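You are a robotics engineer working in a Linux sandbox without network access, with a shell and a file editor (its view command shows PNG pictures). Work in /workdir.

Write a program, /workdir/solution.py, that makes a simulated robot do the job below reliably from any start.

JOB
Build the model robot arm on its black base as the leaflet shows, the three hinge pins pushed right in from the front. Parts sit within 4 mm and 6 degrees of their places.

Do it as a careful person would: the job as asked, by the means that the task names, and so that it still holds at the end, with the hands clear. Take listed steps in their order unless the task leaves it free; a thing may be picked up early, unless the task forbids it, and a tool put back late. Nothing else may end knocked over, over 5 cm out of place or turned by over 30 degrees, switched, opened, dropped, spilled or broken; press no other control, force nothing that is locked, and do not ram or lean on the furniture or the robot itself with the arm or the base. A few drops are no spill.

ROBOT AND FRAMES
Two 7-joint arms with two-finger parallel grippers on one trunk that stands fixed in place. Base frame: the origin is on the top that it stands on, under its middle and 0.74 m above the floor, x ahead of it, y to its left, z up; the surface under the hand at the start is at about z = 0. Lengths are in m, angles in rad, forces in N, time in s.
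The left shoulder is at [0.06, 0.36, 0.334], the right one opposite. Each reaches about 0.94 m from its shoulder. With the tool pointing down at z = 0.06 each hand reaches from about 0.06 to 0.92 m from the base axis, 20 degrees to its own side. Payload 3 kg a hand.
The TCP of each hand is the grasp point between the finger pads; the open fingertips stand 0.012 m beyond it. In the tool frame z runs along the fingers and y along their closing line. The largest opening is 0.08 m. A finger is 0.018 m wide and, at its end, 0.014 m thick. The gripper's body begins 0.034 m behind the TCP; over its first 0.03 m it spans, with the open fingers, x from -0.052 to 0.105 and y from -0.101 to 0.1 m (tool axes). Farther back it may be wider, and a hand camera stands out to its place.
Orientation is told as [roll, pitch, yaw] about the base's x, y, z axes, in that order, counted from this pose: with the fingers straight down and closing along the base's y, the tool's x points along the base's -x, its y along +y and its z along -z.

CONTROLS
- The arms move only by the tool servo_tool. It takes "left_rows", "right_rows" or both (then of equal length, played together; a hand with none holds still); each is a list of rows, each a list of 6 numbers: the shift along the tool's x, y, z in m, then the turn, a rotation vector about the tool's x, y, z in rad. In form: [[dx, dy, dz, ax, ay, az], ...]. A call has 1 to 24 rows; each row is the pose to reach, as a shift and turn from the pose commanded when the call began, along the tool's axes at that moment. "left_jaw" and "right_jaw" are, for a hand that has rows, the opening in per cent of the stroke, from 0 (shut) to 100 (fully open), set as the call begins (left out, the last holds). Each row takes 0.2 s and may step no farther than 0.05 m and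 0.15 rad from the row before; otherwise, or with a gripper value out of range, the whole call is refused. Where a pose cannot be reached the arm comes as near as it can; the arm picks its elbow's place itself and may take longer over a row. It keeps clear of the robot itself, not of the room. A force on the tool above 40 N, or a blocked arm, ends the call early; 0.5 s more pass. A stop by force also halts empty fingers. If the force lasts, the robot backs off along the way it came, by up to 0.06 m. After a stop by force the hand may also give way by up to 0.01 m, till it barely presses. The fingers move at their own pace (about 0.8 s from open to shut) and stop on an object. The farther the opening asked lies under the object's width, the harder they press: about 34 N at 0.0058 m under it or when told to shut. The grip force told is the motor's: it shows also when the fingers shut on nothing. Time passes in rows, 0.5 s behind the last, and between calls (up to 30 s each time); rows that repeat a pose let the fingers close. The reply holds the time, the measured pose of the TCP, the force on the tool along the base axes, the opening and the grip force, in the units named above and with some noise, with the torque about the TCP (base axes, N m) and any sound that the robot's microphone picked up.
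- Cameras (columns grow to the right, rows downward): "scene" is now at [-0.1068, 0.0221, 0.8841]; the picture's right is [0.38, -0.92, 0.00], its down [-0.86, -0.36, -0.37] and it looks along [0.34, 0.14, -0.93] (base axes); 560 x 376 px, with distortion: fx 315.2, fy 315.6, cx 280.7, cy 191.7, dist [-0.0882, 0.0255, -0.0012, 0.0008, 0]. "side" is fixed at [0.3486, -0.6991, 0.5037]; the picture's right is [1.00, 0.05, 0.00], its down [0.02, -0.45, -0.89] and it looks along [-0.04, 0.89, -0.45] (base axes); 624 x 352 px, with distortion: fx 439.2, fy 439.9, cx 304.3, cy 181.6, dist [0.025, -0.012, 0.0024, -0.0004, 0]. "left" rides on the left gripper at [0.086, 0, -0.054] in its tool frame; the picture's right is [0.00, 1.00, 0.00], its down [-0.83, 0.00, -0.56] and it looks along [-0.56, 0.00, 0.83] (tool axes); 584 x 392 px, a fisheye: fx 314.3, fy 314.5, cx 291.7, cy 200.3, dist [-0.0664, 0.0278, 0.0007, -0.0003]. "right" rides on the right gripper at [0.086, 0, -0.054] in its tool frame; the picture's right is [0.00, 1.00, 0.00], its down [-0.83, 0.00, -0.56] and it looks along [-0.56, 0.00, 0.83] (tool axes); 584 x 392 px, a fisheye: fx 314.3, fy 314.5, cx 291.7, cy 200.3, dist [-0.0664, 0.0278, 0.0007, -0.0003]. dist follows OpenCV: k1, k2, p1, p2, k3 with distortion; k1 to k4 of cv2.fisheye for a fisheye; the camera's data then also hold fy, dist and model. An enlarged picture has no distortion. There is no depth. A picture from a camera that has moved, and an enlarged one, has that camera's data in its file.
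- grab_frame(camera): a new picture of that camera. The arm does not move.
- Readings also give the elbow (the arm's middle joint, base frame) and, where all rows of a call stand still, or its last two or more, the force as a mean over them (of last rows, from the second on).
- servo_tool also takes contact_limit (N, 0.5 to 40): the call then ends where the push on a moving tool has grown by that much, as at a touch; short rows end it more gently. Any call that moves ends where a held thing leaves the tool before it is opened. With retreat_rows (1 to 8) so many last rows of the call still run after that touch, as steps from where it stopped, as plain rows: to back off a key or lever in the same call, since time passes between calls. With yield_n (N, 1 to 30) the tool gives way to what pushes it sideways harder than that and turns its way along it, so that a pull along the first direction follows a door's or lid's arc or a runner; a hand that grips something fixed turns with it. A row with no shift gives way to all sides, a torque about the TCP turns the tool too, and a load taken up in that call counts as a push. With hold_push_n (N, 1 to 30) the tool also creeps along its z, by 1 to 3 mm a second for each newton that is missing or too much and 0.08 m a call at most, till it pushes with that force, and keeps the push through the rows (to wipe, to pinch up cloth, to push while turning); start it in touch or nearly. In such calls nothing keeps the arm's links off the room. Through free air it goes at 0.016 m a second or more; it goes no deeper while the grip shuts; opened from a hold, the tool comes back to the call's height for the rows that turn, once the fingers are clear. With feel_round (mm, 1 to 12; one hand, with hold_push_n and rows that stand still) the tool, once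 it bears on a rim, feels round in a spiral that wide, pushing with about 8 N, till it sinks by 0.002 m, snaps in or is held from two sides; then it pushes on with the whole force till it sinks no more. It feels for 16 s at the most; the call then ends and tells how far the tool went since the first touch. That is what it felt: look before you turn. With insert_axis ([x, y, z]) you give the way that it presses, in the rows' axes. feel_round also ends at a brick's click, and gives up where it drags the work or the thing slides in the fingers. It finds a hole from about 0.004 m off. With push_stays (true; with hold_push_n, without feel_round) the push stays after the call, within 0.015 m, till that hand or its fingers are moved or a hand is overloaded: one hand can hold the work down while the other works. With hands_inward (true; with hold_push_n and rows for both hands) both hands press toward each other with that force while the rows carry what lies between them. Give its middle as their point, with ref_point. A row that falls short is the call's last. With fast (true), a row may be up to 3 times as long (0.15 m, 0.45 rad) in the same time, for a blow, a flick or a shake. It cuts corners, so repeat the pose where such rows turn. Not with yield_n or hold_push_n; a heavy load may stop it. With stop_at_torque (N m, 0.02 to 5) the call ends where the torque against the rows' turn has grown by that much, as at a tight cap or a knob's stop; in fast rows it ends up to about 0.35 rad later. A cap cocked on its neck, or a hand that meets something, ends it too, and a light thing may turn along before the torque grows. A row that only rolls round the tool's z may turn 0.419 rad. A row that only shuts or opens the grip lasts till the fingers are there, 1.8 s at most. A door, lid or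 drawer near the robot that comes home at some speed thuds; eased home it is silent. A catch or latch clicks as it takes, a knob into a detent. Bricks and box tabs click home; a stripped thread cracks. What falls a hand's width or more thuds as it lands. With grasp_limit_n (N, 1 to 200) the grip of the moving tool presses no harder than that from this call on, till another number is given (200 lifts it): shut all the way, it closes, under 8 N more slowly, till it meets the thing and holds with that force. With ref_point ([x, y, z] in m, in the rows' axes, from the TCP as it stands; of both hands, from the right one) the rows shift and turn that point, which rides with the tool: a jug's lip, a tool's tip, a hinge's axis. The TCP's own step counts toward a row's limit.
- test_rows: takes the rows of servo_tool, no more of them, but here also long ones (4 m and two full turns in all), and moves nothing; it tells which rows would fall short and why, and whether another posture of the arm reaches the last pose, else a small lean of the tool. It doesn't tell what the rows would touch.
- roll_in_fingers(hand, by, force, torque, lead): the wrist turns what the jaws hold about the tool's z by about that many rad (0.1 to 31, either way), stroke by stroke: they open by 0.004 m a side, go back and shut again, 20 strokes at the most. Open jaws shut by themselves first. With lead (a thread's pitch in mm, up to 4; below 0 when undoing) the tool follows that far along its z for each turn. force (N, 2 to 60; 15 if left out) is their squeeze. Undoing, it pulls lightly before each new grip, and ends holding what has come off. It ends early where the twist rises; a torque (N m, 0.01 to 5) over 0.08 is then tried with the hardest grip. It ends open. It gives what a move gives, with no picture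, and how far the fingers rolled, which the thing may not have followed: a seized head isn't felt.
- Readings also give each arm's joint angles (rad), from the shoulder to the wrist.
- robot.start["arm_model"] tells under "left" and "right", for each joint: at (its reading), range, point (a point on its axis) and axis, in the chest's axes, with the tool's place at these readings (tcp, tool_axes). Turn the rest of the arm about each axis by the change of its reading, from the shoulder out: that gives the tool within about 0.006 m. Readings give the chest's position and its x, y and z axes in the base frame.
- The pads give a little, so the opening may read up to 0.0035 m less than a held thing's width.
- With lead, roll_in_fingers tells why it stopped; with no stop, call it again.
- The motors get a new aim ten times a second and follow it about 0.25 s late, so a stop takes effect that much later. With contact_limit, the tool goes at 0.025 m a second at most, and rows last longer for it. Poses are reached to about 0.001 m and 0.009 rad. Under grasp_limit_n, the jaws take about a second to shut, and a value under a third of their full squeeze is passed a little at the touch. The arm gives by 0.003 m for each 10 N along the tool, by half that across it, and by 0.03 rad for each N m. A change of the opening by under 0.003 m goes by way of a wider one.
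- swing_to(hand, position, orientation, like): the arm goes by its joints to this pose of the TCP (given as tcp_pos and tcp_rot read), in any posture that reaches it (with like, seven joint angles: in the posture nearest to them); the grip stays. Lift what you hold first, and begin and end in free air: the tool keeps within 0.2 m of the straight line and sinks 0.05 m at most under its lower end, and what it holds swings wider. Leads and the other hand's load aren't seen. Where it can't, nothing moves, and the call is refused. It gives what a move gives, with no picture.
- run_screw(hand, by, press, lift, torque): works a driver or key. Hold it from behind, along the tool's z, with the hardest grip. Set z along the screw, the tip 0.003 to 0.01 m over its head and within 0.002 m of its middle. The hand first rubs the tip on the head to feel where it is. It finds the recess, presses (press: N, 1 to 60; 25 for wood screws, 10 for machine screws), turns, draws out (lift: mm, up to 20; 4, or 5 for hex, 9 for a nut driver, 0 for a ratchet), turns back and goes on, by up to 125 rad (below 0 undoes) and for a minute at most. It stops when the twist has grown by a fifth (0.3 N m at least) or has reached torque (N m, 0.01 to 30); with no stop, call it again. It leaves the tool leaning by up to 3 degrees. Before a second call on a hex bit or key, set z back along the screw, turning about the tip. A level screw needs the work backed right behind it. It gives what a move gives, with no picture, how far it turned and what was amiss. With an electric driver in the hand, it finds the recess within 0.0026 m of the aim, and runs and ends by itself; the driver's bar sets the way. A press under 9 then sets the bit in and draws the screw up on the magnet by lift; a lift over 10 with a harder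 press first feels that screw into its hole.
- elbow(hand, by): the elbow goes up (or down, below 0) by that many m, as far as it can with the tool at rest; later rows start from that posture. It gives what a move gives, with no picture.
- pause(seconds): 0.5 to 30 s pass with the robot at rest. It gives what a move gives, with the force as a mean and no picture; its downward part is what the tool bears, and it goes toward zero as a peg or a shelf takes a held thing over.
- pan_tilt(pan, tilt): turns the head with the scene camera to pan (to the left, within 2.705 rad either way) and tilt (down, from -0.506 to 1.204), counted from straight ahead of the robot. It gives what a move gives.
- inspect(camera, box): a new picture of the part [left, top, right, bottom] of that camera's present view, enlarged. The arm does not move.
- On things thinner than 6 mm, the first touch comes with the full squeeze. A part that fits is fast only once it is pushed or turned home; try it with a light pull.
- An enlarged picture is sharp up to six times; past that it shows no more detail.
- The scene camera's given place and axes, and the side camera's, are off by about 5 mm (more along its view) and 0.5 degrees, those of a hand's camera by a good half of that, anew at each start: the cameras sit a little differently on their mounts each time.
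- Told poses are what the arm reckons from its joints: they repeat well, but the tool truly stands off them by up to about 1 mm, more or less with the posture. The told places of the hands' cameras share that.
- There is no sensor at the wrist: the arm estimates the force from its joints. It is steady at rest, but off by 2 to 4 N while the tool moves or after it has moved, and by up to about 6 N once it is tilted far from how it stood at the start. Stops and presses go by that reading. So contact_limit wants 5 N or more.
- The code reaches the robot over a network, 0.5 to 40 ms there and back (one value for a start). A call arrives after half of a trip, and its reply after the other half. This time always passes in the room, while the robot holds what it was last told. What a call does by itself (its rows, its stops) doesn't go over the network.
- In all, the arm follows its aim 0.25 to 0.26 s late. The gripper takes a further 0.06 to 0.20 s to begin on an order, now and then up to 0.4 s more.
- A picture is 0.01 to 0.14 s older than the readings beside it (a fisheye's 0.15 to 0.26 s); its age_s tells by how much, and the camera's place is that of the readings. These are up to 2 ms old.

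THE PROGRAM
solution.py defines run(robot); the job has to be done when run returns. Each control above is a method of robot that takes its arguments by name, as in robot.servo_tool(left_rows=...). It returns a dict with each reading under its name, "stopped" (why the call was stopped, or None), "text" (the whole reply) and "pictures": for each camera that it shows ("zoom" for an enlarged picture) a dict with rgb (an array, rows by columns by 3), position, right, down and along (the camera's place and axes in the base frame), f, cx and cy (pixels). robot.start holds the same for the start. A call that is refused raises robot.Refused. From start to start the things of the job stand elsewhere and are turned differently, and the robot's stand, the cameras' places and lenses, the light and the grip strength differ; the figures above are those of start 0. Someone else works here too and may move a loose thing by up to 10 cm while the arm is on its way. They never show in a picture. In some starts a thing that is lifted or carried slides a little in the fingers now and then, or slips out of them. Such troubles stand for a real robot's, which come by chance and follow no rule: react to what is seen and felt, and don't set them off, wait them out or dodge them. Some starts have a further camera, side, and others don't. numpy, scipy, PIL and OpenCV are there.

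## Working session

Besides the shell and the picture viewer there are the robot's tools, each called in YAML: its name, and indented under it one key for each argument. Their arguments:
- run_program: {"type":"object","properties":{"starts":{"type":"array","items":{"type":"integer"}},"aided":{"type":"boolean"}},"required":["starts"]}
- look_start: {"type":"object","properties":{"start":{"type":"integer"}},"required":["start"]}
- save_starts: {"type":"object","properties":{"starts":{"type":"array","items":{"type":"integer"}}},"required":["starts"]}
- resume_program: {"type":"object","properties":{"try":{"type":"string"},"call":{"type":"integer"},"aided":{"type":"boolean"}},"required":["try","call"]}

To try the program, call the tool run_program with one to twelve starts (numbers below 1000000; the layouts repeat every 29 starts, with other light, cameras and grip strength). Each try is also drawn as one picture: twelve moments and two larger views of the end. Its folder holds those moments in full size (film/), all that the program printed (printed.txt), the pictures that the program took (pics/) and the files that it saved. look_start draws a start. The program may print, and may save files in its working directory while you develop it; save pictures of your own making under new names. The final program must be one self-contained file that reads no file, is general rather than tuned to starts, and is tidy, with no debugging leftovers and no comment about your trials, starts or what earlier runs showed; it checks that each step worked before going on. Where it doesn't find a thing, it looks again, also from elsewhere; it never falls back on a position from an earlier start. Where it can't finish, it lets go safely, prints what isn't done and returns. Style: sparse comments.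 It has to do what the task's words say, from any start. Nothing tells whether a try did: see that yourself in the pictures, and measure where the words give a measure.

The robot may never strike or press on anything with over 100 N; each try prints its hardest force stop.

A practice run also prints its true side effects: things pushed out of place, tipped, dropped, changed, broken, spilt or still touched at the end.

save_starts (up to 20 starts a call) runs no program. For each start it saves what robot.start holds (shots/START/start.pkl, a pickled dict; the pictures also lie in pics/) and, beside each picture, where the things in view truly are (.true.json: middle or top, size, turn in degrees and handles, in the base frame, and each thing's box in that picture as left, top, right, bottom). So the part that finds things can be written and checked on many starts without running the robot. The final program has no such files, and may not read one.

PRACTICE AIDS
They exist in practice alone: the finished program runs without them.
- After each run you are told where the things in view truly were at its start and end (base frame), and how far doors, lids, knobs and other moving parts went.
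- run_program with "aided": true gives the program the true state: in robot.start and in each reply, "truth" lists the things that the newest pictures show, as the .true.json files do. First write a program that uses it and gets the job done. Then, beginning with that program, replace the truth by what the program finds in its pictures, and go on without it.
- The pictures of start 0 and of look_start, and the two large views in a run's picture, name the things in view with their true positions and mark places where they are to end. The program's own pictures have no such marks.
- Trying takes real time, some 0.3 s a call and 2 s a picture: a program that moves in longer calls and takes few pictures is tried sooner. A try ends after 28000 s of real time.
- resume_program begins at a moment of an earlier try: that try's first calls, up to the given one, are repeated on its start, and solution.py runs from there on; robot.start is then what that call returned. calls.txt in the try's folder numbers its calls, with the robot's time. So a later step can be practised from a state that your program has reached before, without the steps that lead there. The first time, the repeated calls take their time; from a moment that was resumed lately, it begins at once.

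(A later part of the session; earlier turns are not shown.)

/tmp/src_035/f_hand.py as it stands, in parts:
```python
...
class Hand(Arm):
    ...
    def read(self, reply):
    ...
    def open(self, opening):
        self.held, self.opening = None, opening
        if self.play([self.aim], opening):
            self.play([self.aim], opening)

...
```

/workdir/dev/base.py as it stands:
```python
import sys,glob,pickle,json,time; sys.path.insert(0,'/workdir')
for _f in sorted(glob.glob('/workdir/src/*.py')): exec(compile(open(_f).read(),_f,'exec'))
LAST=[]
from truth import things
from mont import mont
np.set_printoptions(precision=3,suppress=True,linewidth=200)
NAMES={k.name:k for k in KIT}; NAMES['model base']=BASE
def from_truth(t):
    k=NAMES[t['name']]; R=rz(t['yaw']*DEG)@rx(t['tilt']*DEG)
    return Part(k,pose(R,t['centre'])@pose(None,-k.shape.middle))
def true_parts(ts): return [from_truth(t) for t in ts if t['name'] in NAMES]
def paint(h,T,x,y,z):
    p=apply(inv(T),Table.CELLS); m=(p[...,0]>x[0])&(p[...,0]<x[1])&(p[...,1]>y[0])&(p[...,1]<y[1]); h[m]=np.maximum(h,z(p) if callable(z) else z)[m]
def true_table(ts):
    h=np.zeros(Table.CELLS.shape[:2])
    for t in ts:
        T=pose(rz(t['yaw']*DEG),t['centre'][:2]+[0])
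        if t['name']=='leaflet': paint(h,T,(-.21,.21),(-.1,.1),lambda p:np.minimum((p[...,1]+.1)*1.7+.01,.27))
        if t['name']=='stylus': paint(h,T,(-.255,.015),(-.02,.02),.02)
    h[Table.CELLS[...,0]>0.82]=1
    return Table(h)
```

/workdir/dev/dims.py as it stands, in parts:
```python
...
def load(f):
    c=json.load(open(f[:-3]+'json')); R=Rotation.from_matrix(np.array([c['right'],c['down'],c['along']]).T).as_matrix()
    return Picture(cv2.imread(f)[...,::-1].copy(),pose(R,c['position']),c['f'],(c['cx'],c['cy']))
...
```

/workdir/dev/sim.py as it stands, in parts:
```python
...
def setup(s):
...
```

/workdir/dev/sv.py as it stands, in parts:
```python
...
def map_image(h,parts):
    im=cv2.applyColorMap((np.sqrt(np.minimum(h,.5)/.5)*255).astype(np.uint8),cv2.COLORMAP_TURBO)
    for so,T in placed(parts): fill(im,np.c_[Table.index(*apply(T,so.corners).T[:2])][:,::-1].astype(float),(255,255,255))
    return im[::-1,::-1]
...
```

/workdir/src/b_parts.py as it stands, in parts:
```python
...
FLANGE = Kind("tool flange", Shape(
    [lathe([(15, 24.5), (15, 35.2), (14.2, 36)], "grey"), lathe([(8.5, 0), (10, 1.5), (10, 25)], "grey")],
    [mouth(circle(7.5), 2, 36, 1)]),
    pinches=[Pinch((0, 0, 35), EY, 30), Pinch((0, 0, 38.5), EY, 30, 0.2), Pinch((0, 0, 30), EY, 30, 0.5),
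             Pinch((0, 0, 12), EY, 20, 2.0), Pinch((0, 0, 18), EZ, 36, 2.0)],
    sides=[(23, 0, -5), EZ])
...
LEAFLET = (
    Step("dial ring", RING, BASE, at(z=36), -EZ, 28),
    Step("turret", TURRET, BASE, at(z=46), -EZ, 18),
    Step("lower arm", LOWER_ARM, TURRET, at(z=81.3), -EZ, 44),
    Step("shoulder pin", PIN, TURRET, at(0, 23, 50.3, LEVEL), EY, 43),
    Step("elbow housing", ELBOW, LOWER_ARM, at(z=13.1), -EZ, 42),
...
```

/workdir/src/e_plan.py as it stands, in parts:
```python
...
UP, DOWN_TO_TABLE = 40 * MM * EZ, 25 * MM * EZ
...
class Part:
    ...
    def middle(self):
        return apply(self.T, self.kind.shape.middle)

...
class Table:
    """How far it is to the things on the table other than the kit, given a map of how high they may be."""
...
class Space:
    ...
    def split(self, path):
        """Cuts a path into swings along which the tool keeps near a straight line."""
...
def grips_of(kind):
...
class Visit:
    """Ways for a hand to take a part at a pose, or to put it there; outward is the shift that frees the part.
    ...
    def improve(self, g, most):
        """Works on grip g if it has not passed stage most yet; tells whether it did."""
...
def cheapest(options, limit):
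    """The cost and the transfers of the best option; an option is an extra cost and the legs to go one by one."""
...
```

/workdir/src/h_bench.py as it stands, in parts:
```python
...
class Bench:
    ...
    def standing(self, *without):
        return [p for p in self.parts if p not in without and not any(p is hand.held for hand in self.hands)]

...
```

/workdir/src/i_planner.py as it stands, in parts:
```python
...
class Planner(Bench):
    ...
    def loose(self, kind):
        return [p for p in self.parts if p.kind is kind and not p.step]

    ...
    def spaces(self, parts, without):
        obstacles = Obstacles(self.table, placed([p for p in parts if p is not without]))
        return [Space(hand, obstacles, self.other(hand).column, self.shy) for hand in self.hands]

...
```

```bash
cd /workdir; cat dev/log.sh; for s in 34 30; do echo == $s; grep -n -E "STEP|MISHAP|Setback|Not done" runs/037_start$s/log.txt | cut -c1-200 | head -70; done
```

```text
#!/bin/bash
# dev/log.sh RUN_start [width] : short log
sed "s/\[.stops so far[^]]*\]//" /workdir/runs/$1*/log.txt | grep -v "kept\|swing.* $\|calib \|found\|matched\|still\|starts\|play.*{} err.*w [0-9.]*  $\|_jaw.*w [0-9.]*  $\|: 10} err.*w [0-9.]*  $" | sed 's/  */ /g; s/contact_limit/cl/; s/stopped in row \([0-9]*\) (.* hand): the force on the tool changed.*/TOUCH \1/; s/\([0-9]\.[0-9]\)[0-9]\([] ]\)/\1\2/g' | cut -c1-${2:-170}
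== 34
97: 37/4.4 STEP dial ring | dial ring left fit [-0.17 -0.01 -0.98] [-0.16 -0.08 -0.98] skew 0.000 [0.36 0.21 0.04]
139: 89/16.7 STEP turret | turret right fit [-0.34 -0.04 -0.94] [ 0.12  0.32 -0.94] skew 0.000 [0.36 0.21 0.08]
267:100/20.2 STEP lower arm | lower arm right fit [-0.   -0.01 -1.  ] [ 0.33  0.94 -0.  ] skew 0.000 [0.36 0.21 0.13]
312:103/21.8 STEP shoulder pin | hinge pin right fit [ 0.25  0.08 -0.97] [ 0.73  0.01 -0.68] skew 0.000 [0.36 0.2  0.1 ]
363:105/23.3 STEP elbow housing | elbow housing left fit [-0. -0. -1.] [ 0.    0.01 -1.  ] skew 0.000 [0.34 0.21 0.19]
421:113/25.4 STEP elbow pin | hinge pin left fit [ 0.25  0.08 -0.97] [-0.37  0.41 -0.84] skew 0.000 [0.36 0.2  0.16]
486:119/27.4 STEP base motor | axis motor right fit [-0.37  0.44 -0.82] [ 0.57 -0.05 -0.82] skew 0.000 [0.31 0.23 0.03]
507:124/28.3 MISHAP the right arm was stopped: stopped (right hand): the held thing left the tool; the commanded pose is now the measured one
551:138/31.0 STEP base motor | axis motor left aside [-0.29 -0.3  -0.91] [-0.88  0.23 -0.42] skew 0.000 [ 0.18 -0.04  0.02]
580:140/31.9 STEP base motor | axis motor right fit [-0.57 -0.   -0.82] [ 0.37 -0.44 -0.82] skew 0.000 [0.31 0.23 0.03]
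600:154/32.9 MISHAP the right arm cannot follow its path
622:170/34.1 STEP base motor | axis motor right fit [ 0.56  0.1  -0.82] [ 0.56  0.1  -0.82] skew 0.000 [0.31 0.23 0.03]
653:178/35.3 STEP shelf motor | axis motor right fit [-0.03  0.7  -0.71] [ 0.69  0.12 -0.71] skew 0.000 [0.31 0.23 0.21]
704:181/36.9 STEP top motor | axis motor left fit [ 0.11  0.23 -0.97] [-0.23  0.01 -0.97] skew 0.000 [0.35 0.21 0.24]
746:184/38.1 STEP forearm | forearm right fit [ 0.13  0.11 -0.99] [-0.13  0.06 -0.99] skew 0.000 [0.4  0.19 0.2 ]
763:184/38.6 MISHAP the right arm was stopped: stopped (right hand): the held thing left the tool; the commanded pose is now the measured one
787:187/39.2 STEP forearm | forearm right fit [ 0.15  0.1  -0.98] [ 0.19 -0.06 -0.98] skew 0.000 [0.4  0.19 0.2 ]
847:199/42.1 STEP wrist housing | wrist housing left fit [-0.02  0.17 -0.99] [-0.19  0.06 -0.98] skew 0.000 [0.46 0.17 0.2 ]
898:202/44.1 STEP wrist pin | hinge pin right fit [ 0.25  0.08 -0.97] [-0.15  0.33 -0.93] skew 0.000 [0.44 0.18 0.2 ]
965:209/46.4 STEP tool flange | tool flange left fit [-0.  0. -1.] [-0.03  0.01 -1.  ] skew 0.000 [0.47 0.17 0.21]
1002:210/47.5 MISHAP the left arm was stopped: stopped (left hand): the held thing left the tool; the commanded pose is now the measured one
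1035:238/50.7 STEP tool flange | spot to press left aside [ 0.  0. -1.] [ 0.  0. -1.] skew 0.000 [0.39 0.07 0.01]
1045:238/51.3 MISHAP the tool flange had to be pushed clear
1077:259/54.6 STEP tool flange | spot to press left aside [ 0.25  0.43 -0.87] [ 0.25  0.43 -0.87] skew 0.000 [0.4  0.09 0.01]
1087:259/55.1 MISHAP the tool flange had to be pushed clear
1119:280/58.9 STEP tool flange | spot to press left aside [ 0.17  0.3  -0.94] [ 0.17  0.3  -0.94] skew 0.000 [0.38 0.1  0.01]
1130:280/59.4 MISHAP the tool flange had to be pushed clear
1164:298/62.6 STEP tool flange | spot to press left aside [ 0.25  0.43 -0.87] [ 0.25  0.43 -0.87] skew 0.000 [0.4  0.09 0.01]
1174:298/63.1 MISHAP the tool flange had to be pushed clear
1206:324/66.4 STEP tool flange | spot to press left aside [ 0.17  0.3  -0.94] [ 0.17  0.3  -0.94] skew 0.000 [0.38 0.11 0.01]
1217:324/67.0 MISHAP the tool flange had to be pushed clear
1251:343/70.2 STEP tool flange | spot to press left aside [ 0.25  0.43 -0.87] [ 0.25  0.43 -0.87] skew 0.000 [0.4  0.1  0.01]
1261:343/70.7 MISHAP the tool flange had to be pushed clear
1293:364/73.7 STEP tool flange | spot to press left aside [ 0.32  0.56 -0.77] [ 0.32  0.56 -0.77] skew 0.000 [0.39 0.11 0.01]
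1303:365/74.2 MISHAP the tool flange had to be pushed clear
== 30
80: 39/3.9 STEP dial ring | dial ring right fit [ 0.  0. -1.] [-0. -0. -1.] skew 0.000 [ 0.32 -0.01  0.04]
90: 91/14.4 MISHAP the dial ring is not where it should be
118: 94/15.8 STEP dial ring | dial ring right fit [ 0.  0. -1.] [-0. -0. -1.] skew 0.000 [ 0.32 -0.01  0.04]
187:100/17.6 STEP turret | turret right fit [ 0.12  0.13 -0.98] [-0.17 -0.02 -0.98] skew 0.000 [ 0.32 -0.01  0.08]
247:106/20.2 STEP lower arm | lower arm left fit [-0.   -0.01 -1.  ] [ 0.1  -0.99  0.  ] skew 0.000 [ 0.32 -0.01  0.13]
303:112/22.1 STEP shoulder pin | hinge pin left fit [ 0.26  0.02 -0.97] [-0.65 -0.33 -0.68] skew 0.000 [ 0.32 -0.    0.1 ]
365:119/24.0 STEP elbow housing | elbow housing left fit [ 0. -0. -1.] [ 0. -0. -1.] skew 0.000 [ 0.34 -0.01  0.19]
380:120/24.5 MISHAP the left hand did not get through: stopped in row 8 (left hand): the held thing left the tool; the commanded pose is now the measured one
401:124/25.1 STEP elbow housing | elbow housing right fit [ 0. -0. -1.] [ 0. -0. -1.] skew 0.000 [ 0.34 -0.01  0.19]
445:130/26.5 STEP elbow pin | hinge pin left fit [ 0.34  0.03 -0.94] [-0.43 -0.39 -0.81] skew 0.000 [ 0.32 -0.    0.16]
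507:138/28.4 STEP base motor | axis motor right fit [-0.36  0.45 -0.82] [-0.46 -0.34 -0.82] skew 0.000 [ 0.37 -0.    0.03]
551:148/29.9 STEP shelf motor | axis motor left fit [ 0. -0. -1.] [ 0. -0. -1.] skew 0.000 [ 0.37 -0.    0.21]
569:148/30.4 MISHAP the left arm was stopped: stopped (left hand): the held thing left the tool; the commanded pose is now the measured one
610:191/32.8 MISHAP no way to fit the shelf motor
629:212/33.8 MISHAP no way to fit the shelf motor
647:234/34.7 MISHAP no way to fit the shelf motor
665:256/35.6 MISHAP no way to fit the shelf motor
683:279/36.6 MISHAP no way to fit the shelf motor
701:301/37.6 MISHAP no way to fit the shelf motor
719:323/38.5 MISHAP no way to fit the shelf motor
```

```bash
cd /workdir; cat dev/sv.py dev/hooks.py; cat src/d_body.py | sed -n 1,176p
```

```text
exec(open('/workdir/dev/base.py').read())
def survey(s):
    d=pickle.load(open(sorted(glob.glob(f'/workdir/runs/02[23]_start{s}/survey.pkl'))[-1],'rb')); out=[]
    for p in d['pics']:
        rgb=cv2.imdecode(p['rgb'],1); P=Picture(rgb,p['T'],p['f'],p['centre']); P.blind=np.unpackbits(p['blind'])[:rgb.shape[0]*rgb.shape[1]].reshape(rgb.shape[:2])>0
        P.name,P.q=p['name'],p['q']; out.append(P)
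    return d['start'],out
def note(*a):
    if VERB: print(*[f"{x:.2f}" if isinstance(x,(float,np.floating)) else x for x in a])
VERB=0
class FakeCam:
    def __init__(s,name,T): s.name,s.told,s.fix=name,T,np.eye(4)
def overview(st,P):
    arms=[Arm(st,n) for n in('left','right')]; balls=[np.array(MAST)[:-7]*MM]; solids=[]
    for a,q in zip(arms,P.q):
        own=a.name==P.name
        balls.append(a.filled(q,hand_balls(.08,a.side)[:0 if own else None],0))
        if own: solids=[apply(a.tool(q),s.corners) for s in hand_shape(.08).solids]
    return Overview(FakeCam(P.name,P.T),P,np.vstack(balls),solids)
def err(part,truth):
    c=[t for t in truth if t.kind is part.kind]
    if not c: return 0,0
    t=min(c,key=lambda t:np.linalg.norm(t.middle-part.middle))
    return np.linalg.norm(t.middle-part.middle)*1e3,gap(part.kind.nearest(part.T,t.T),t.T)[1]/DEG
def map_image(h,parts):
    im=cv2.applyColorMap((np.sqrt(np.minimum(h,.5)/.5)*255).astype(np.uint8),cv2.COLORMAP_TURBO)
    for so,T in placed(parts): fill(im,np.c_[Table.index(*apply(T,so.corners).T[:2])][:,::-1].astype(float),(255,255,255))
    return im[::-1,::-1]
def sights_of(run,n):
    d=pickle.load(open(f'/workdir/runs/{run}/survey{n}.pkl','rb')); out=[]
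    for p in d['pics']:
        rgb=cv2.imdecode(p['rgb'],1); P=Picture(rgb.astype(np.float32),p['T'],p['f'],p['centre']); P.blind=np.unpackbits(p['blind'])[:rgb.shape[0]*rgb.shape[1]].reshape(rgb.shape[:2])>0
        out.append(Overview(FakeCam(p['name'],P.T),P,[],[]))
    return out,[Part(NAMES[k],T) for k,T in d['parts']]
import pickle, time
np.set_printoptions(precision=2, suppress=True, linewidth=250)
LAST = []
_T0 = time.process_time(); _N = [0]; _W0 = time.time(); _TRUTH = [[]]
def note(*a):
    with open("log.txt", "a") as f: print(f"{time.process_time()-_T0:3.0f}/{(time.time()-_W0)/60:.1f}", *[f"{x:.3f}" if isinstance(x, float) else str(x).replace("\n", "") for x in a], file=f)
def keep(tag, guesses, views, **more):
    _N[0] += 1
    names = {id(k.shape): k.name for k in KIT}
    rec = dict(tag=tag, guesses=[(names.get(id(g.shape)), g.start, g.T, g.prior, g.about) for g in guesses], more=more,
               views=[dict(rgb=cv2.imencode(".jpg", v.picture.rgb, [1, 97])[1], start=v.start, T=v.picture.T, f=v.picture.f, centre=v.picture.centre, prior=v.prior,
                           hiders=[(names.get(id(s), getattr(s, "width", None)), T) for s, T in v.hiders]) for v in views])
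    with open("looks.pkl", "ab") as f: pickle.dump(rec, f)
    note("  kept", _N[0] - 1, tag)
_S = [0]
def keep_survey(job, sights):
    _S[0] += 1
    if _S[0] == 1: pickle.dump((heights(sights, job.parts, 0.06), [(p.kind.name, p.T) for p in job.parts]), open("map.pkl", "wb"))
    out = [dict(name=s.camera.name, rgb=cv2.imencode(".jpg", s.picture.rgb.clip(0, 255).round().astype(np.uint8), [1, 95])[1], blind=np.packbits(s.picture.blind), T=s.picture.T, f=s.picture.f, centre=s.picture.centre) for s in sights]
    pickle.dump(dict(pics=out, parts=[(p.kind.name, p.T) for p in job.parts]), open(f"survey{_S[0]}.pkl", "wb"))
    note("survey", _S[0], len(sights), "lacking", [k.name for k in job.lacking()])
def wrong(*parts):
    e = []
    for p in parts:
        c = [np.array(t["centre"]) - p.middle for t in _TRUTH[0][:18] if t["name"].endswith(p.kind.name)]
        if not c: return ""
        e.append(min(c, key=np.linalg.norm) * 1e3)
    return "wrong %s" % np.round(e[0] - sum(e[1:]), 1)
def odd(reply):
    usual = ("stops so far", "time", "left_", "right_", "chest", "head", "left joints", "right joints", "stopped")
    return [l for l in reply["text"].splitlines() if not l.startswith(usual)] or ""
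def dev_resume(robot):
    if "left" not in robot.start.get("pictures", {}):
        robot.start["pictures"] = {n: robot.grab_frame(camera=n)["pictures"][n] for n in ("left", "right", "scene")}
class Recorder:
    def __init__(self, robot):
        self.robot, self.Refused, self.start = robot, robot.Refused, robot.start
        self.save("start", {}, robot.start)
    def save(self, name, args, reply):
        if isinstance(reply, dict):
            reply = dict(reply, pictures={k: {a: b for a, b in v.items() if a != "rgb"} for k, v in (reply.get("pictures") or {}).items()})
        with open("calls.pkl", "ab") as f: pickle.dump((name, args, reply), f)
    def __getattr__(self, name):
        def call(**args):
            if time.time() - _W0 > 110 * 60: note("WALL CAP"); raise SystemExit
            try: reply = getattr(self.robot, name)(**args)
            except self.Refused as e: self.save(name, args, str(e)); raise
            if reply.get("truth"): _TRUTH[0] = reply["truth"] + _TRUTH[0][:40]
            self.save(name, args, reply); return reply
        return call
def finale(job):
    import resource
    note("END rss", resource.getrusage(resource.RUSAGE_SELF).ru_maxrss // 1024, "began", time.strftime("%H:%M", time.gmtime(_W0)))
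    pickle.dump([(p.kind.name, p.step and p.step.title, p.T) for p in job.parts], open("end.pkl", "wb"))


# ---------------------------------------------------------------- the robot's own build

UPPER_ARM, FORE_ARM, WRIST_TO_TCP = np.array([[0.0825, 0, 0.316], [-0.0825, 0, 0.384], [-0.088, 0, 0.207]])
FINGERS_DOWN = np.diag([-1.0, 1.0, -1.0])
STROKE = 80 * MM

# balls (x, y, z, radius in mm) that cover each link of the right arm; the left arm is its mirror image
LINKS = (
    ((0, 0, -170, 58), (0, -5, -115, 58), (0, -30, -60, 58), (0, -35, 0, 58), (0, -72, 0, 57)),
    ((0, 35, 0, 58), (0, 72, 0, 57), (0, 30, 60, 58), (0, 5, 115, 58), (0, 0, 170, 57)),
    ((0, 0, 215, 57), (25, 15, 262, 57), (82, 28, 316, 54), (82, 58, 316, 52), (55, 35, 290, 54)),
    ((0, -28, 0, 54), (0, -58, 0, 52), (-35, -32, 35, 54), (-75, -8, 70, 56), (-82, 0, 115, 56)),
    ((0, 0, -220, 56), (0, 40, -185, 42), (0, 72, -150, 32), (0, 85, -110, 28), (0, 88, -70, 30), (0, 80, -25, 40),
     (0, 78, 0, 50), (0, 40, 0, 50)),
    ((0, -8, 0, 50), (-45, 0, -5, 48), (-88, 0, -38, 46), (-88, 0, 0, 48), (-88, 0, 45, 46)),
    ((0, 0, -135, 48),),
)
FOOT = ((0, 0, 105, 62), (0, 0, 50, 72), (-50, 0, 75, 66), (-100, 0, 60, 62), (-10, 62, 15, 34), (-10, -62, 15, 34),
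        (-65, 58, 15, 34), (-65, -58, 15, 34), (-120, 50, 15, 34), (-120, -50, 15, 34), (40, 30, 10, 36),
        (40, -30, 10, 36), (12, 0, 111, 88))
MAST = ([(0, 0, 20, 62), (0, 0, 65, 40)] + [(x, 0, 95, 36) for x in range(-120, 61, 36)]
        + [(-0.3 * h, 0, 100 + h, 45) for h in range(30, 331, 50)] + [(-100, 0, z, 55) for z in range(480, 900, 70)]
        + [(-110, 0, 890, 90)])
MAST_FOOT = [(solid, np.eye(4)) for solid in (box((-150, 74), 27, (84, 106)), lathe([(51, 0), (51, 85)]))]
HAND_BALLS = ([(0, y, -52, 27) for y in range(-84, 85, 28)] + [(0, y, -80, 36) for y in range(-74, 75, 37)]
              + [(93, 0, -66, 26), (58, 0, -84, 20), (-38, 0, -64, 28), (0, -58, -122, 38), (0, 72, -120, 32),
                 (0, 0, -115, 46)])
FINGER_BALLS = ((0, 7, 4, 14), (0, 9, -12, 15), (0, 12, -27, 17))
HAND_SOLIDS = [
    Solid([(x * s, y * t, z) for x, y, z in ((18, 99, -34), (23, 101, -45), (31, 101, -75), (31, 98, -100))
           for s in (-1, 1) for t in (-1, 1)]),
    box((-53, -20), 16, (-82, -46)), box((76, 106), 14, (-84, -48)),
    prism([(20, -102), (20, -84), (80, -64), (90, -82)], 1, (-14, 14)), lathe([(45, -135), (45, -100)])]
FINGER = [(x * s, y, z) for x, z, ys in ((9, 12, (0, 14)), (10.5, -20, (0, 23)), (10.5, -34, (0, 23)))
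          for y in ys for s in (-1, 1)]
HAND_SKIN = np.vstack([s.skin(12 * MM) for s in HAND_SOLIDS])
FINGER_SKIN = Solid(FINGER).skin(6 * MM)
FINGER_CORNERS = np.vstack([np.array(FINGER[:4]) * MM, FINGER_SKIN[::6]])
MIRROR = np.array([1, -1, 1])


def both_fingers(points, width):
    points = points + [0, width / 2, 0]
    return np.vstack([points, points * MIRROR])


def hand_skin(width):
    return np.vstack([both_fingers(FINGER_SKIN, width), HAND_SKIN])


def hand_corners(width):
    return np.vstack([both_fingers(FINGER_CORNERS, width), HAND_SKIN[::8]]
                     + [solid.corners for solid in HAND_SOLIDS[:3]])


def hand_shape(width):
    fingers = both_fingers((np.array(FINGER) * [1.1, 1.05, 1] + [0, -0.5, 0.8]) * MM, width).reshape(2, -1, 3) / MM
    shape = Hider(HAND_SOLIDS[:2] + [Solid(f) for f in fingers])
    shape.width = width  # dev
    return shape


def hand_balls(width, side):
    body, finger = np.array(HAND_BALLS) * MM, np.array(FINGER_BALLS) * MM
    fingers = np.c_[both_fingers(finger[:, :3], width), np.tile(finger[:, 3], 2)]
    return np.vstack([body * [1, side, 1, 1], fingers])


def carried(poses, points):
    return points @ np.swapaxes(poses[..., :3, :3], -1, -2) + poses[..., None, :3, 3]


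class Arm:
    """The kinematics of one arm; joint angles come in arrays of one posture a row."""

    def __init__(self, start, name):
        model = start["arm_model"][name]
        self.name, self.shunned = name, []
        self.low, self.high = np.array(model["range"]).T
        self.shoulder = np.array(model["point"][0]) + start["chest position"]
        self.side = np.sign(model["axis"][0][2])
        self.signs = np.where(np.arange(7) % 2, 1, self.side)
        self.links = [np.array(link) * MM * [1, self.side, 1, 1] for link in LINKS]
        self.radii = np.concatenate([link[:, 3] for link in self.links])
        self.owner = np.concatenate([[k] * len(link) for k, link in enumerate(self.links)])
        self.foot = np.array(FOOT) * MM + [*self.shoulder[:2], 0, 0]
        self.column = np.vstack([self.foot, [[*self.shoulder - h * EZ, 70 * MM] for h in (0, 0.055, 0.11, 0.17)]])

    def frames(self, q):
        q = np.atleast_2d(q) * self.signs
        R = [rz(q[:, 0])]
        for i in range(1, 7):
            R.append(R[-1] @ (ry if i % 2 else rz)(q[:, i]))
        shoulder = np.broadcast_to(self.shoulder, (len(q), 3))
        elbow = shoulder + R[2] @ UPPER_ARM
        wrist = elbow + R[3] @ FORE_ARM
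        T = np.zeros((len(q), 7, 4, 4))
        T[..., :3, :3], T[..., 3, 3] = np.stack(R, 1), 1
        T[..., :3, 3] = np.stack([shoulder] * 3 + [elbow, wrist, wrist, wrist + R[5] @ WRIST_TO_TCP], 1)
        return T

    def tool(self, q):
        return self.frames(q)[0, 6]

    def balls(self, q, gear):
        """Middles (postures, balls) and radii of the balls of the arm and of the gear on its tool."""
        frames = self.frames(q)
        middles = [carried(frames[:, k], link[:, :3]) for k, link in enumerate(self.links)]
        return np.concatenate(middles + [carried(frames[:, 6], gear[:, :3])], 1), np.r_[self.radii, gear[:, 3]]

    def filled(self, q, gear, margin=10 * MM):
        middles, radii = self.balls(q, gear)
        return np.vstack([np.c_[middles.reshape(-1, 3), np.tile(radii + margin, len(middles))], self.foot])

    def slack(self, q):
        return np.minimum(q - self.low, self.high - q).min(-1)

    def solve(self, poses, samples=48):
        """Postures that put the tool at the poses, for many angles of the last joint, and the pose each is for."""
        poses = np.reshape(poses, (-1, 4, 4))
        index = np.repeat(np.arange(len(poses)), samples)
        q7 = np.tile(np.linspace(self.low[6] + 0.1, self.high[6] - 0.1, samples), len(poses)) * self.side
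        R6 = poses[index, :3, :3] @ rz(-q7)
        reach = poses[index, :3, 3] - R6 @ WRIST_TO_TCP - self.shoulder
        a, b = norm(UPPER_ARM), norm(FORE_ARM)
        cos4 = (dot(reach, reach) - a * a - b * b) / (2 * a * b)
        q4 = (np.arccos(np.clip(cos4, -1, 1)) + np.arctan2(UPPER_ARM[0], UPPER_ARM[2])
              - np.arctan2(FORE_ARM[0], FORE_ARM[2]))
        in4, in6 = ry(-q4) @ UPPER_ARM + FORE_ARM, np.einsum("nji,nj->ni", R6, reach)
        sin5 = -in6[:, 1] / in4[:, 0]
        ok = (abs(cos4) < 0.985) & (abs(sin5) < 1)
        q7, R6, q4, in4, in6, q5 = q7[ok], R6[ok], q4[ok], in4[ok], in6[ok], np.arcsin(sin5[ok])
        found = []
        for q5 in (q5, np.copysign(np.pi, q5) - q5):
            q6 = np.arctan2(in4[:, 0] * np.cos(q5), in4[:, 2]) - np.arctan2(in6[:, 0], in6[:, 2])
            q6 = (q6 + 1.8) % (2 * np.pi) - 1.8
            R3 = R6 @ ry(-q6) @ rz(-q5) @ ry(-q4)
            for s in (1, -1):
                q1, q3 = np.arctan2(s * R3[:, 1, 2], s * R3[:, 0, 2]), np.arctan2(s * R3[:, 2, 1], -s * R3[:, 2, 0])
                found.append(np.c_[q1, s * np.arccos(np.clip(R3[:, 2, 2], -1, 1)), q3, q4, q5, q6, q7] * self.signs)
        q = np.vstack(found)
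        inside = self.slack(q) > 0.06
        return q[inside], np.tile(index[ok], 4)[inside]

    def jacobian(self, frames):
        axes = np.where((np.arange(7) % 2)[:, None], frames[..., :3, 1], frames[..., :3, 2]) * self.signs[:, None]
        return np.concatenate([np.cross(axes, frames[:, 6:, :3, 3] - frames[..., :3, 3]), axes], 2).swapaxes(1, 2)

    def follow(self, q, poses):
        """The postures that rows through these poses lead to, and whether they get there with ease."""
        q, trail, ok = np.atleast_2d(q), [], True
        for T in poses:
            before = q
            for _ in range(2):
                frames = self.frames(q)
                error = np.c_[T[:3, 3] - frames[:, 6, :3, 3], rotvec(T[:3, :3] @ frames[:, 6, :3, :3].swapaxes(1, 2))]
                J = self.jacobian(frames)
                q = q + (np.linalg.solve(J @ J.swapaxes(1, 2) + 1e-5 * np.eye(6), error[..., None]) * J).sum(1)
            ok = ok & (abs(error).max(1) < 0.006) & (abs(q - before).max(1) < 0.3) & (self.slack(q) > 0.05)
            trail.append(q)
        return np.stack(trail, 1), ok

    def pulled(self, q, points):
        """Postures near these that have the tool about at the points."""
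        for _ in range(4):
            frames = self.frames(q)
            J, error = self.jacobian(frames)[:, :3], points - frames[:, 6, :3, 3]
            q = q + (np.linalg.solve(J @ J.swapaxes(1, 2) + 0.01 * np.eye(3), error[..., None]) * J).sum(1)
        return q

    def nimbleness(self, q):
        """Small near postures from which the tool cannot move every way."""
        J = self.jacobian(self.frames(q)) * np.array([1, 1, 1, 0.3, 0.3, 0.3])[:, None]
        return np.linalg.svd(J, compute_uv=False)[:, -1]
```

```bash
cd /workdir; cat src/f_hand.py; sed -n 1000,1135p runs/037_start34/log.txt | grep -v "swing\|still\|kept" | cut -c1-330 | head -60
```

```text
# ---------------------------------------------------------------- hands and cameras

MOUNT = pose(np.array([[0, 1, 0], [-0.8279, 0, -0.5609], [-0.5609, 0, 0.8279]]).T, (0.086, 0, -0.054))


class Mishap(Exception):
    """Something did not go as planned; the step starts again from what is there now."""


def camera_pose(data):
    R = Rotation.from_matrix(np.array([data["right"], data["down"], data["along"]]).T).as_matrix()
    return pose(R, data["position"])


class Camera:
    """told is the pose that the robot reports; told @ fix is where the camera really sits."""

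    def __init__(self, robot, name):
        self.robot, self.name, self.lens = robot, name, robot.start["pictures"][name]
        self.size = np.array(self.lens["rgb"].shape[1::-1])
        self.told, self.fix = camera_pose(self.lens), np.eye(4)

    @property
    def eye(self):
        return (self.told @ self.fix)[:3, 3]

    def turn(self, pan, tilt):
        self.robot.pan_tilt(pan=pan, tilt=tilt)

    def pixels(self, points):
        lens, v = self.lens, apply(inv(self.told @ self.fix), points)
        side = np.hypot(v[:, 0], v[:, 1]) + 1e-9
        angle, k = np.arctan2(side, v[:, 2]), lens["dist"]
        if lens.get("model") == "fisheye":
            r = angle * np.polyval([*k[::-1], 1], angle ** 2)
        else:
            r = np.tan(np.minimum(angle, 1.0))
            r *= 1 + k[0] * r ** 2 + k[1] * r ** 4
        return lens["f"] * v[:, :2] * (r / side)[:, None] + (lens["cx"], lens["cy"])

    def shows(self, points):
        uv = self.pixels(points)
        return ((uv > 0) & (uv < self.size)).all(1)

    def enlarged(self, middle, half):
        half = np.clip(half, self.size.min() / 12, self.size / 2 - 1)
        middle = np.clip(middle, half + 0.5, self.size - half - 0.5)
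        reply = self.robot.inspect(camera=self.name, box=np.r_[middle - half, middle + half].tolist())
        data = reply["pictures"]["zoom"]
        self.told = camera_pose(data)
        return Picture(data["rgb"], self.told @ self.fix, data["f"], (data["cx"], data["cy"]))

    def zoom(self, points, border):
        """An enlarged picture of the place where the points are."""
        uv = self.pixels(points).clip(0, self.size)
        border *= self.lens["f"] / norm(points.mean(0) - self.eye)
        return self.enlarged((uv.min(0) + uv.max(0)) / 2, np.ptp(uv, axis=0) / 2 + border)

    def overview(self, low, high, pixel=0.8 * MM):
        """Enlarged pictures of the table from low to high, joined as if the camera looked straight down."""
        self.told = camera_pose(self.robot.grab_frame(camera=self.name)["pictures"][self.name])
        width, height = ((np.array(high) - low) / pixel).astype(int)
        whole = Picture(np.zeros((height, width, 3), np.float32), pose(rx(np.pi), self.eye), self.eye[2] / pixel,
                        (self.eye[:2] - (low[0], high[1])) * (1, -1) / pixel)
        whole.blind = np.ones((height, width), bool)
        ground = self.pixels(whole.ground(np.mgrid[:width:25, :height:25].reshape(2, -1).T))
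        tiles = (4, 4) if self.name == "scene" else (3, 2)
        half = self.size / tiles / 2
        for index in np.ndindex(*tiles):
            middle = (2 * np.array(index) + 1) * half
            if (abs(ground - middle) < half).all(1).any():
                tile = self.enlarged(middle, 1.06 * half)
                warp = tile.matrix @ inv(whole.matrix)
                rgba = cv2.warpPerspective(np.dstack([tile.rgb, np.full_like(tile.rgb[..., 0], 255)]), warp, (width, height),
                                           flags=cv2.INTER_LINEAR | cv2.WARP_INVERSE_MAP)
                fresh, shared = (rgba[..., 3] == 255) & whole.blind, (rgba[..., 3] == 255) & ~whole.blind
                gain = np.median((whole.rgb[shared] + 1) / (rgba[shared, :3] + 1.0), axis=0) if shared.sum() > 99 else 1
                whole.rgb[fresh], whole.blind[fresh] = rgba[fresh, :3] * gain, False
        whole.rgb *= 130 / np.median(whole.rgb[~whole.blind, 1])
        return whole


class Hand(Arm):
    def __init__(self, robot, name):
        super().__init__(robot.start, name)
        self.robot, self.camera = robot, Camera(robot, name)
        self.held = self.grip = None
        self.opening, self.way_out, self.wake, self.reach = STROKE, [], [], None
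        self.read(robot.start)
        self.aim = self.T

    def read(self, reply):
        name = self.name
        self.T = pose(Rotation.from_euler("xyz", reply[name + "_tcp_rot"]).as_matrix() @ FINGERS_DOWN,
                      reply[name + "_tcp_pos"])
        self.q, self.width = np.array(reply[name + "_joint angles"]), reply[name + "_grip_width"]
        self.force = np.array(reply.get(name + "_mean force", reply[name + "_contact_force"]))
        self.camera.told = self.T @ MOUNT
        if self.held:
            self.held.T = self.T @ inv(self.grip.T)
        return reply["stopped"]

    @property
    def gear(self):
        balls = hand_balls(self.width, self.side)
        return np.vstack([balls, load_balls(self.held.kind.shape, inv(self.grip.T))]) if self.held else balls

    def rows(self, poses):
        steps = inv(self.aim) @ np.array(poses)
        return {self.name + "_rows": np.c_[steps[:, :3, 3], rotvec(steps[:, :3, :3])].tolist()}

    def reaches(self, poses):
        return "fall short" not in self.robot.test_rows(**self.rows(poses))["text"]

    def play(self, poses, opening=None, **options):
        """Moves through poses, one a row; returns why it was stopped, if it was."""
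        if opening is not None:
            options[self.name + "_jaw"] = float(np.clip(100 * opening / STROKE, 0, 100))
        for k in range(0, len(poses), 24):
            reply = self.robot.servo_tool(**self.rows(poses[k:k + 24]), **options)
            stopped = self.read(reply) or ("out of reach" if "out of reach" in reply["text"] else None)
            note("play", self.name, len(poses[k:k + 24]), options, "err", twist_to(poses[k:k + 24][-1], self.T, self.T[:3, 3]) * 1e3, "F", self.force, "M", reply[self.name + "_wrist_torque"], "w", self.width, stopped or "", odd(reply))  # dev
            self.aim = self.T if stopped else poses[k:k + 24][-1]
            if stopped:
                return stopped
        return None

    def move(self, *poses, step=20 * MM, **options):
        stopped = self.play(through([self.aim, *poses], step)[1:], **options)
        if stopped:
            raise Mishap(f"the {self.name} hand did not get through: {stopped}")

    def settle(self, T, away):
        """Comes to T by a last step long enough for the motors to take it in full."""
        self.move(twisted(T, np.r_[2.4 * MM * away, 0.024 * away], T[:3, 3]), T, step=12 * MM)

    def rest(self):
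        self.read(self.robot.pause(seconds=0.5))

    def open(self, opening):
        self.held, self.opening = None, opening
        if self.play([self.aim], opening):
            self.play([self.aim], opening)

    def shut(self, part, grip):
        self.play([self.aim], 0.0)
        self.held, self.grip = part, grip
        if not self.holds:
            raise Mishap(f"the {part.kind.name} is not in the grip")

    @property
    def holds(self):
        return self.held is not None and -5 * MM < self.width - self.grip.width < 4 * MM

    def back_out(self):
        """Returns to free air from a tight place."""
        poses, self.way_out = self.way_out, []
        if poses:
            self.move(*poses, step=10 * MM)
        self.reach = None

    def stands_at(self, q):
        off = norm(np.subtract(*self.balls(np.array([self.q, q]), self.gear)[0]), axis=1)
        return off.max() < 60 * MM and off[len(self.radii):].max() < 10 * MM

    def swing(self, q, halvings=3):
        T, self.wake = self.tool(q), [self.q] + self.wake[:9]
        angles = Rotation.from_matrix(T[:3, :3] @ FINGERS_DOWN).as_euler("xyz")
        try:
            reply = self.robot.swing_to(hand=self.name, position=T[:3, 3].tolist(), orientation=angles.tolist(),
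                                        like=q.tolist())
        except self.robot.Refused:
            note("halved", halvings, self.name, self.q.round(3).tolist(), q.round(3).tolist())  # dev
            if not halvings:
                raise
            for via in ((self.q + q) / 2, q):
                self.swing(via, halvings - 1)
            return
        stopped = self.read(reply)
        self.aim = self.T if stopped else T
        note("swing", self.name, "t", reply["time"], "dq", (self.q - q).round(2), "err", twist_to(T, self.T, self.T[:3, 3]) * 1e3, stopped or "")  # dev
        if stopped:
            raise Mishap(f"the {self.name} arm was stopped: {stopped}")
210/47.4 halved 3 left [-0.66, 0.356, 1.693, 2.368, -0.632, 1.264, 0.108] [-0.597, -0.247, 1.198, 2.237, -0.036, 1.157, 0.791]
210/47.5 MISHAP the left arm was stopped: stopped (left hand): the held thing left the tool; the commanded pose is now the measured one
210/47.6 play left 1 {'left_jaw': 60.0} err [ 0.1  0.2  0.2 -0.  -0.  -0. ] F [ 0.34 -1.1   0.54] M [-0.14, -0.27, 0.0] w 0.048  
210/47.6 play right 1 {'right_jaw': 100.0} err [-0.52 -0.04  0.04 -1.33 -3.14  0.  ] F [ 0.88  0.05 -1.43] M [-0.06, 0.13, 0.1] w 0.080  
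213/48.1   holder parts rack 0.885 [ 0.04 -0.58 -0.07 -0.26 -0.4  -0.26]
214/48.1   holder pin rest 0.934 [-0.07  0.01  0.01 -0.39  0.35 -0.43]
226/50.5   propped tool flange 561 [(0.54, 391, array([380.,  60.,  19.])), (0.61, 369, array([379.,  67.,  12.])), (0.68, 405, array([381.,  67.,  13.])), (0.52, 370, array([383.,  68.,  10.])), (0.48, 357, array([383.,  70.,  15.])), (0.45, 440, array([386.,  64.,  16.])), (0.29, 254, array([633.,  32.,  26.])), (0.47, 445, ar
226/50.5 survey 5 8 lacking []
227/50.6   plan tool flange 12.000 inf 0
229/50.6   plan tool flange 4.000 inf 0
230/50.6   plan tool flange -4.000 inf 0
231/50.6   plan tool flange -10.000 inf 0
233/50.6   plan tool flange 12.000 inf 0
234/50.7   plan tool flange 4.000 inf 0
235/50.7   plan tool flange -4.000 inf 0
237/50.7   plan tool flange -10.000 inf 0
238/50.7 STEP tool flange | spot to press left aside [ 0.  0. -1.] [ 0.  0. -1.] skew 0.000 [0.39 0.07 0.01]
238/50.9 play left 1 {'left_jaw': 0.0} err [ 0.24  0.27 -0.32 -2.51 -1.25  1.69] F [ 1.4  -0.81 -1.4 ] M [-0.21, -0.02, -0.26] w 0.000  
238/51.2 play left 23 {'contact_limit': 8} err [-0.07 -0.05 -0.   -1.   -1.73 -1.2 ] F [ 0.4 -0.3 -0.2] M [-0.19, -0.23, 0.1] w 0.000  
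238/51.2 play left 1 {'contact_limit': 8} err [-0.27 -0.05 -0.1  -1.   -1.73 -1.2 ] F [ 0.26 -0.09 -0.18] M [-0.26, -0.25, 0.18] w 0.000  
238/51.2 play left 1 {} err [-0.27 -0.05 -0.   -1.   -1.73 -1.2 ] F [ 0.17  0.04 -0.32] M [-0.31, -0.23, 0.08] w 0.000  
238/51.2 play left 10 {} err [-0.04  0.05 -0.2  -1.   -1.73 -1.2 ] F [ 2.3  0.1 -3.8] M [-0.21, 0.09, -0.15] w 0.000  
238/51.3 play left 1 {'left_jaw': 100.0} err [-0.24 -0.45 -0.2  -1.   -1.73 -1.2 ] F [ 2.11  0.33 -3.64] M [-0.33, 0.01, -0.14] w 0.080  
238/51.3 MISHAP the tool flange had to be pushed clear
238/51.3 play left 1 {'left_jaw': 100.0} err [-0.24 -0.45 -0.1  -1.   -1.73 -1.2 ] F [ 1.93  0.37 -3.51] M [-0.39, 0.0, -0.18] w 0.080  
238/51.3 play right 1 {'right_jaw': 100.0} err [-0.26  0.13 -0.12  2.95  4.42  4.86] F [ 2.23 -0.5  -1.12] M [-0.03, 0.37, 0.2] w 0.080  
242/51.9   holder parts rack 0.891 [-0.02  0.22  0.02 -0.02  0.2   0.  ]
242/51.9   holder pin rest 0.931 [-0.    0.   -0.   -0.02  0.01 -0.01]
242/51.9   gone tool flange
255/54.5   propped tool flange 574 [(0.69, 368, array([406.,  85.,  12.])), (0.71, 362, array([407.,  85.,  11.])), (0.34, 305, array([642.,  29.,  33.])), (0.5, 370, array([406.,  87.,  15.])), (0.4, 388, array([ 240., -452.,   19.])), (0.29, 265, array([722.,  -8.,  21.])), (0.35, 527, array([ 312., -451.,   20.])), (0.29, 486
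255/54.5 survey 6 8 lacking []
256/54.5   plan tool flange 12.000 inf 0
257/54.5   plan tool flange 4.000 inf 0
257/54.5   plan tool flange -4.000 inf 0
258/54.5   plan tool flange -10.000 inf 0
259/54.6 STEP tool flange | spot to press left aside [ 0.25  0.43 -0.87] [ 0.25  0.43 -0.87] skew 0.000 [0.4  0.09 0.01]
259/54.7 play left 1 {'left_jaw': 0.0} err [-0.36 -0.03  0.48  0.14 -2.63 -3.32] F [ 0.53  0.78 -2.75] M [-0.42, -0.2, -0.13] w 0.000  
259/55.0 play left 24 {'contact_limit': 8} err [-0.43 -0.22  0.31 -0.52 -1.7  -2.61] F [ 1.9 -1.1 -0.8] M [0.24, 0.01, 0.19] w 0.000  
259/55.0 play left 1 {'contact_limit': 8} err [-0.23 -0.22  0.31 -0.52 -1.7  -2.61] F [ 2.08 -1.4  -0.55] M [0.19, -0.05, 0.3] w 0.000  
259/55.0 play left 1 {} err [-0.23 -0.22  0.31 -0.52 -1.7  -2.61] F [ 2.   -1.33 -0.6 ] M [0.17, -0.09, 0.29] w 0.000  
259/55.1 play left 10 {} err [-0.17  0.1   0.37 -0.52 -1.7  -2.61] F [ 0.7 -0.5  0.6] M [0.03, -0.03, -0.03] w 0.000  
259/55.1 play left 1 {'left_jaw': 100.0} err [ 0.03  0.2   0.07 -0.52 -1.7  -2.61] F [ 0.29 -0.81  0.76] M [0.11, -0.27, 0.02] w 0.080  
259/55.1 MISHAP the tool flange had to be pushed clear
259/55.1 play left 1 {'left_jaw': 100.0} err [ 0.03  0.2   0.07 -0.52 -1.7  -2.61] F [ 0.47 -0.8   1.1 ] M [0.18, -0.26, 0.04] w 0.080  
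259/55.2 play right 1 {'right_jaw': 100.0} err [-0.16 -0.37 -0.12 -1.02 -3.12  2.32] F [ 2.29 -0.49 -1.39] M [-0.03, 0.31, 0.2] w 0.080  
263/55.9   holder parts rack 0.889 [ 0.03 -0.18 -0.03 -0.05  0.2  -0.03]
264/55.9   holder pin rest 0.937 [ 0.    0.   -0.   -0.05  0.05 -0.05]
264/55.9   gone tool flange
275/58.8   propped tool flange 624 [(0.6, 409, array([373., 110.,  11.])), (0.33, 309, array([643.,  28.,  29.])), (0.34, 449, array([ 276., -434.,   24.])), (0.31, 253, array([724.,  -8.,  20.])), (0.36, 595, array([ 313., -452.,   19.])), (0.45, 513, array([ 329., -485.,   27.])), (0.42, 436, array([ 312., -529.,   27.])), (0.
275/58.8 survey 7 8 lacking []
276/58.8   plan tool flange 12.000 inf 0
277/58.8   plan tool flange 4.000 inf 0
278/58.8   plan tool flange -4.000 inf 0
279/58.8   plan tool flange -10.000 inf 0
280/58.9 STEP tool flange | spot to press left aside [ 0.17  0.3  -0.94] [ 0.17  0.3  -0.94] skew 0.000 [0.38 0.1  0.01]
280/59.0 play left 1 {'left_jaw': 0.0} err [ 0.14 -0.23 -0.12 -0.75 -2.17 -3.31] F [ 2.31  0.33 -1.5 ] M [-0.32, 0.0, -0.11] w 0.000  
280/59.3 play left 24 {'contact_limit': 8} err [ 0.63  0.03  0.44 -1.72  3.16  2.48] F [ 0.4 -0.2  0. ] M [-0.19, -0.21, -0.03] w 0.000  
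280/59.3 play left 1 {'contact_limit': 8} err [ 0.43  0.03  0.44 -1.72  3.16  2.48] F [ 0.4  -0.05  0.  ] M [-0.18, -0.24, 0.1] w 0.000  
280/59.4 play left 1 {} err [ 0.43  0.03  0.44 -1.72  3.16  2.48] F [ 0.49 -0.02  0.02] M [-0.21, -0.23, 0.09] w 0.000  
280/59.4 play left 10 {} err [-0.3   0.38 -0.14 -1.72  3.16  2.48] F [-0.8  0.2 -2.1] M [-0.11, -0.15, -0.01] w 0.000  
```

```bash
cd /workdir; export OMP_NUM_THREADS=1 OPENBLAS_NUM_THREADS=1; cat > /tmp/t26.py <<'EOF'
exec(open('/workdir/dev/sim.py').read().split("if __name__")[0])
run='037_start34'
j=setup(5); h=pickle.load(open(f'/workdir/runs/{run}/map.pkl','rb'))[0]; j.table=Table(h)
end=pickle.load(open(f'/workdir/runs/{run}/end.pkl','rb')); steps={s.title:s for s in LEAFLET}
j.parts=[Part(NAMES[k],T,st and steps[st]) for k,st,T in end]
fl=j.loose(FLANGE)
print([(p.middle,p.T[:3,2]) for p in fl])
im=map_image(h,j.parts); cv2.imwrite('/tmp/map.png',cv2.resize(np.ascontiguousarray(im[60:260,130:400]),None,fx=4,fy=4,interpolation=0))
for n in range(5,12):
    d=pickle.load(open(f'/workdir/runs/{run}/survey{n}.pkl','rb'))
    for k,T in d['parts']:
        if k=='tool flange':
            p=Part(FLANGE,T); print(n,p.middle.round(3),T[:3,2].round(2))
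EOF
timeout 200 python /tmp/t26.py; ls runs/037_start34 runs/037_start34/film | head -40
```

```text
[(array([0.377, 0.115, 0.011]), array([ 0.762, -0.606,  0.228]))]
5 [0.381 0.067 0.013] [0.98 0.08 0.18]
6 [0.407 0.085 0.011] [ 0.89 -0.39  0.22]
7 [0.372 0.11  0.011] [ 0.77 -0.6   0.23]
8 [0.41  0.089 0.012] [ 0.82 -0.53  0.24]
9 [0.373 0.113 0.013] [ 0.8  -0.57  0.18]
10 [0.411 0.091 0.011] [ 0.81 -0.51  0.27]
11 [0.377 0.115 0.011] [ 0.76 -0.61  0.23]
runs/037_start34:
calls.pkl
calls.txt
end.pkl
film
film.png
log.txt
looks.pkl
map.pkl
pics
printed.txt
solution.py
survey1.pkl
survey10.pkl
survey11.pkl
survey2.pkl
survey3.pkl
survey4.pkl
survey5.pkl
survey6.pkl
survey7.pkl
survey8.pkl
survey9.pkl

runs/037_start34/film:
00_0s.png
01_46s.png
02_125s.png
03_287s.png
04_442s.png
05_662s.png
06_895s.png
07_1068s.png
08_1315s.png
09_1660s.png
10_1877s.png
11_2103s.png
```

View /tmp/map.png

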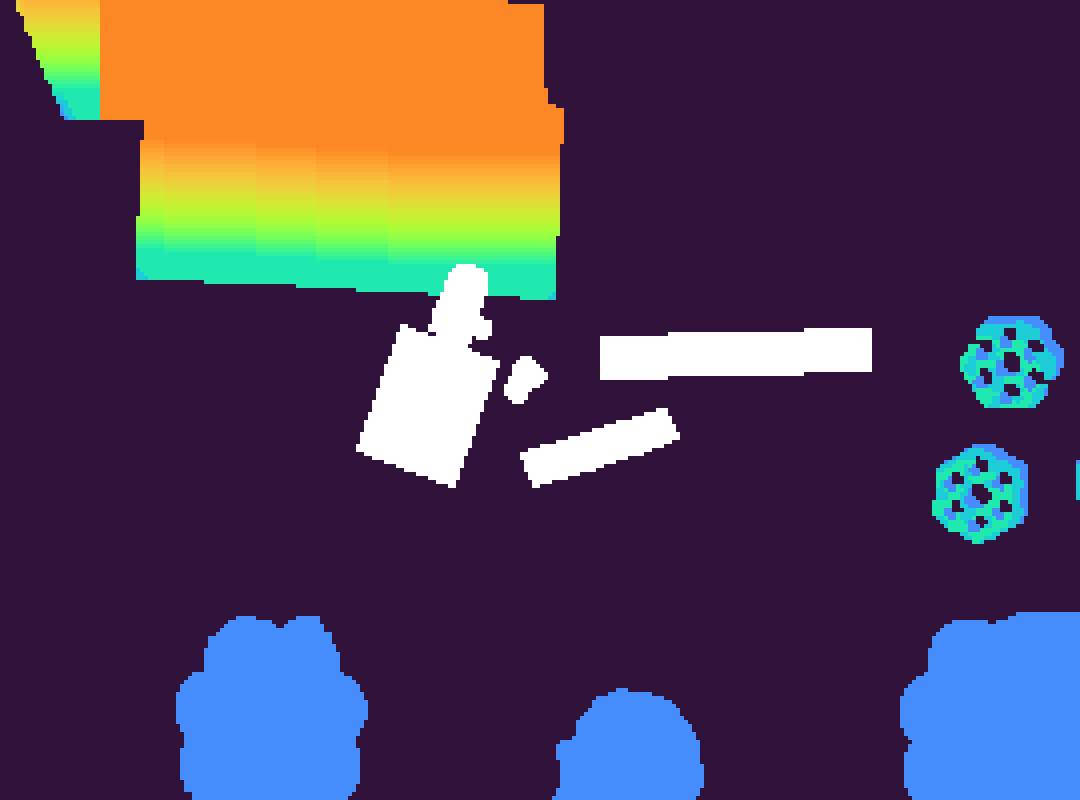

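```bash
cd /workdir; export OMP_NUM_THREADS=1 OPENBLAS_NUM_THREADS=1; cat >> /tmp/t26.py <<'EOF'
print(len(grips_of(FLANGE)))
f=fl[0]
for n in (5,6,7):
    d=pickle.load(open(f'/workdir/runs/{run}/survey{n}.pkl','rb'))
    f.T=[T for k,T in d['parts'] if k=='tool flange'][0]
    for name,parts in (('all',j.standing()),('none',[f])):
        for space in j.spaces(parts,f):
            v=Visit(space,f,UP,True,askew=True)
            c0=np.isfinite(v.costs).sum()
            for g in range(len(v.grips)): np.isfinite(v.least[g]) and v.improve(g,0)
            c1=np.isfinite(v.costs).sum(); m1=v.costs.min()
            for g in range(len(v.grips)): np.isfinite(v.least[g]) and v.improve(g,1)
            c2=np.isfinite(v.costs).sum(); m2=v.costs.min()
            print(n,name,space.arm.name,c0,c1,round(m1,1),c2,round(m2,1),cheapest([(0,[(v,)])],30)[0])
EOF
timeout 200 python /tmp/t26.py | tail -14
```

```text
11 [0.377 0.115 0.011] [ 0.76 -0.61  0.23]
216
5 all left 3323 6 0.8 6 0.4 inf
5 all right 3323 6 0.8 6 0.4 inf
5 none left 3323 53 0.4 53 0.0 -0.11323495025222374
5 none right 3323 53 0.4 53 0.0 -0.2039056159751747
6 all left 3247 1 1.8 1 1.8 inf
6 all right 3247 1 1.8 1 1.6 inf
6 none left 3247 13 1.0 13 0.8 0.7054341262863562
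6 none right 3247 13 1.0 13 0.6 0.4945121860346102
7 all left 3259 5 1.1 4 1.5 inf
7 all right 3259 5 1.1 4 1.1 inf
7 none left 3259 34 0.6 28 0.3 0.17300071743159373
7 none right 3259 34 0.6 34 0.2 -0.05366479458411111
```

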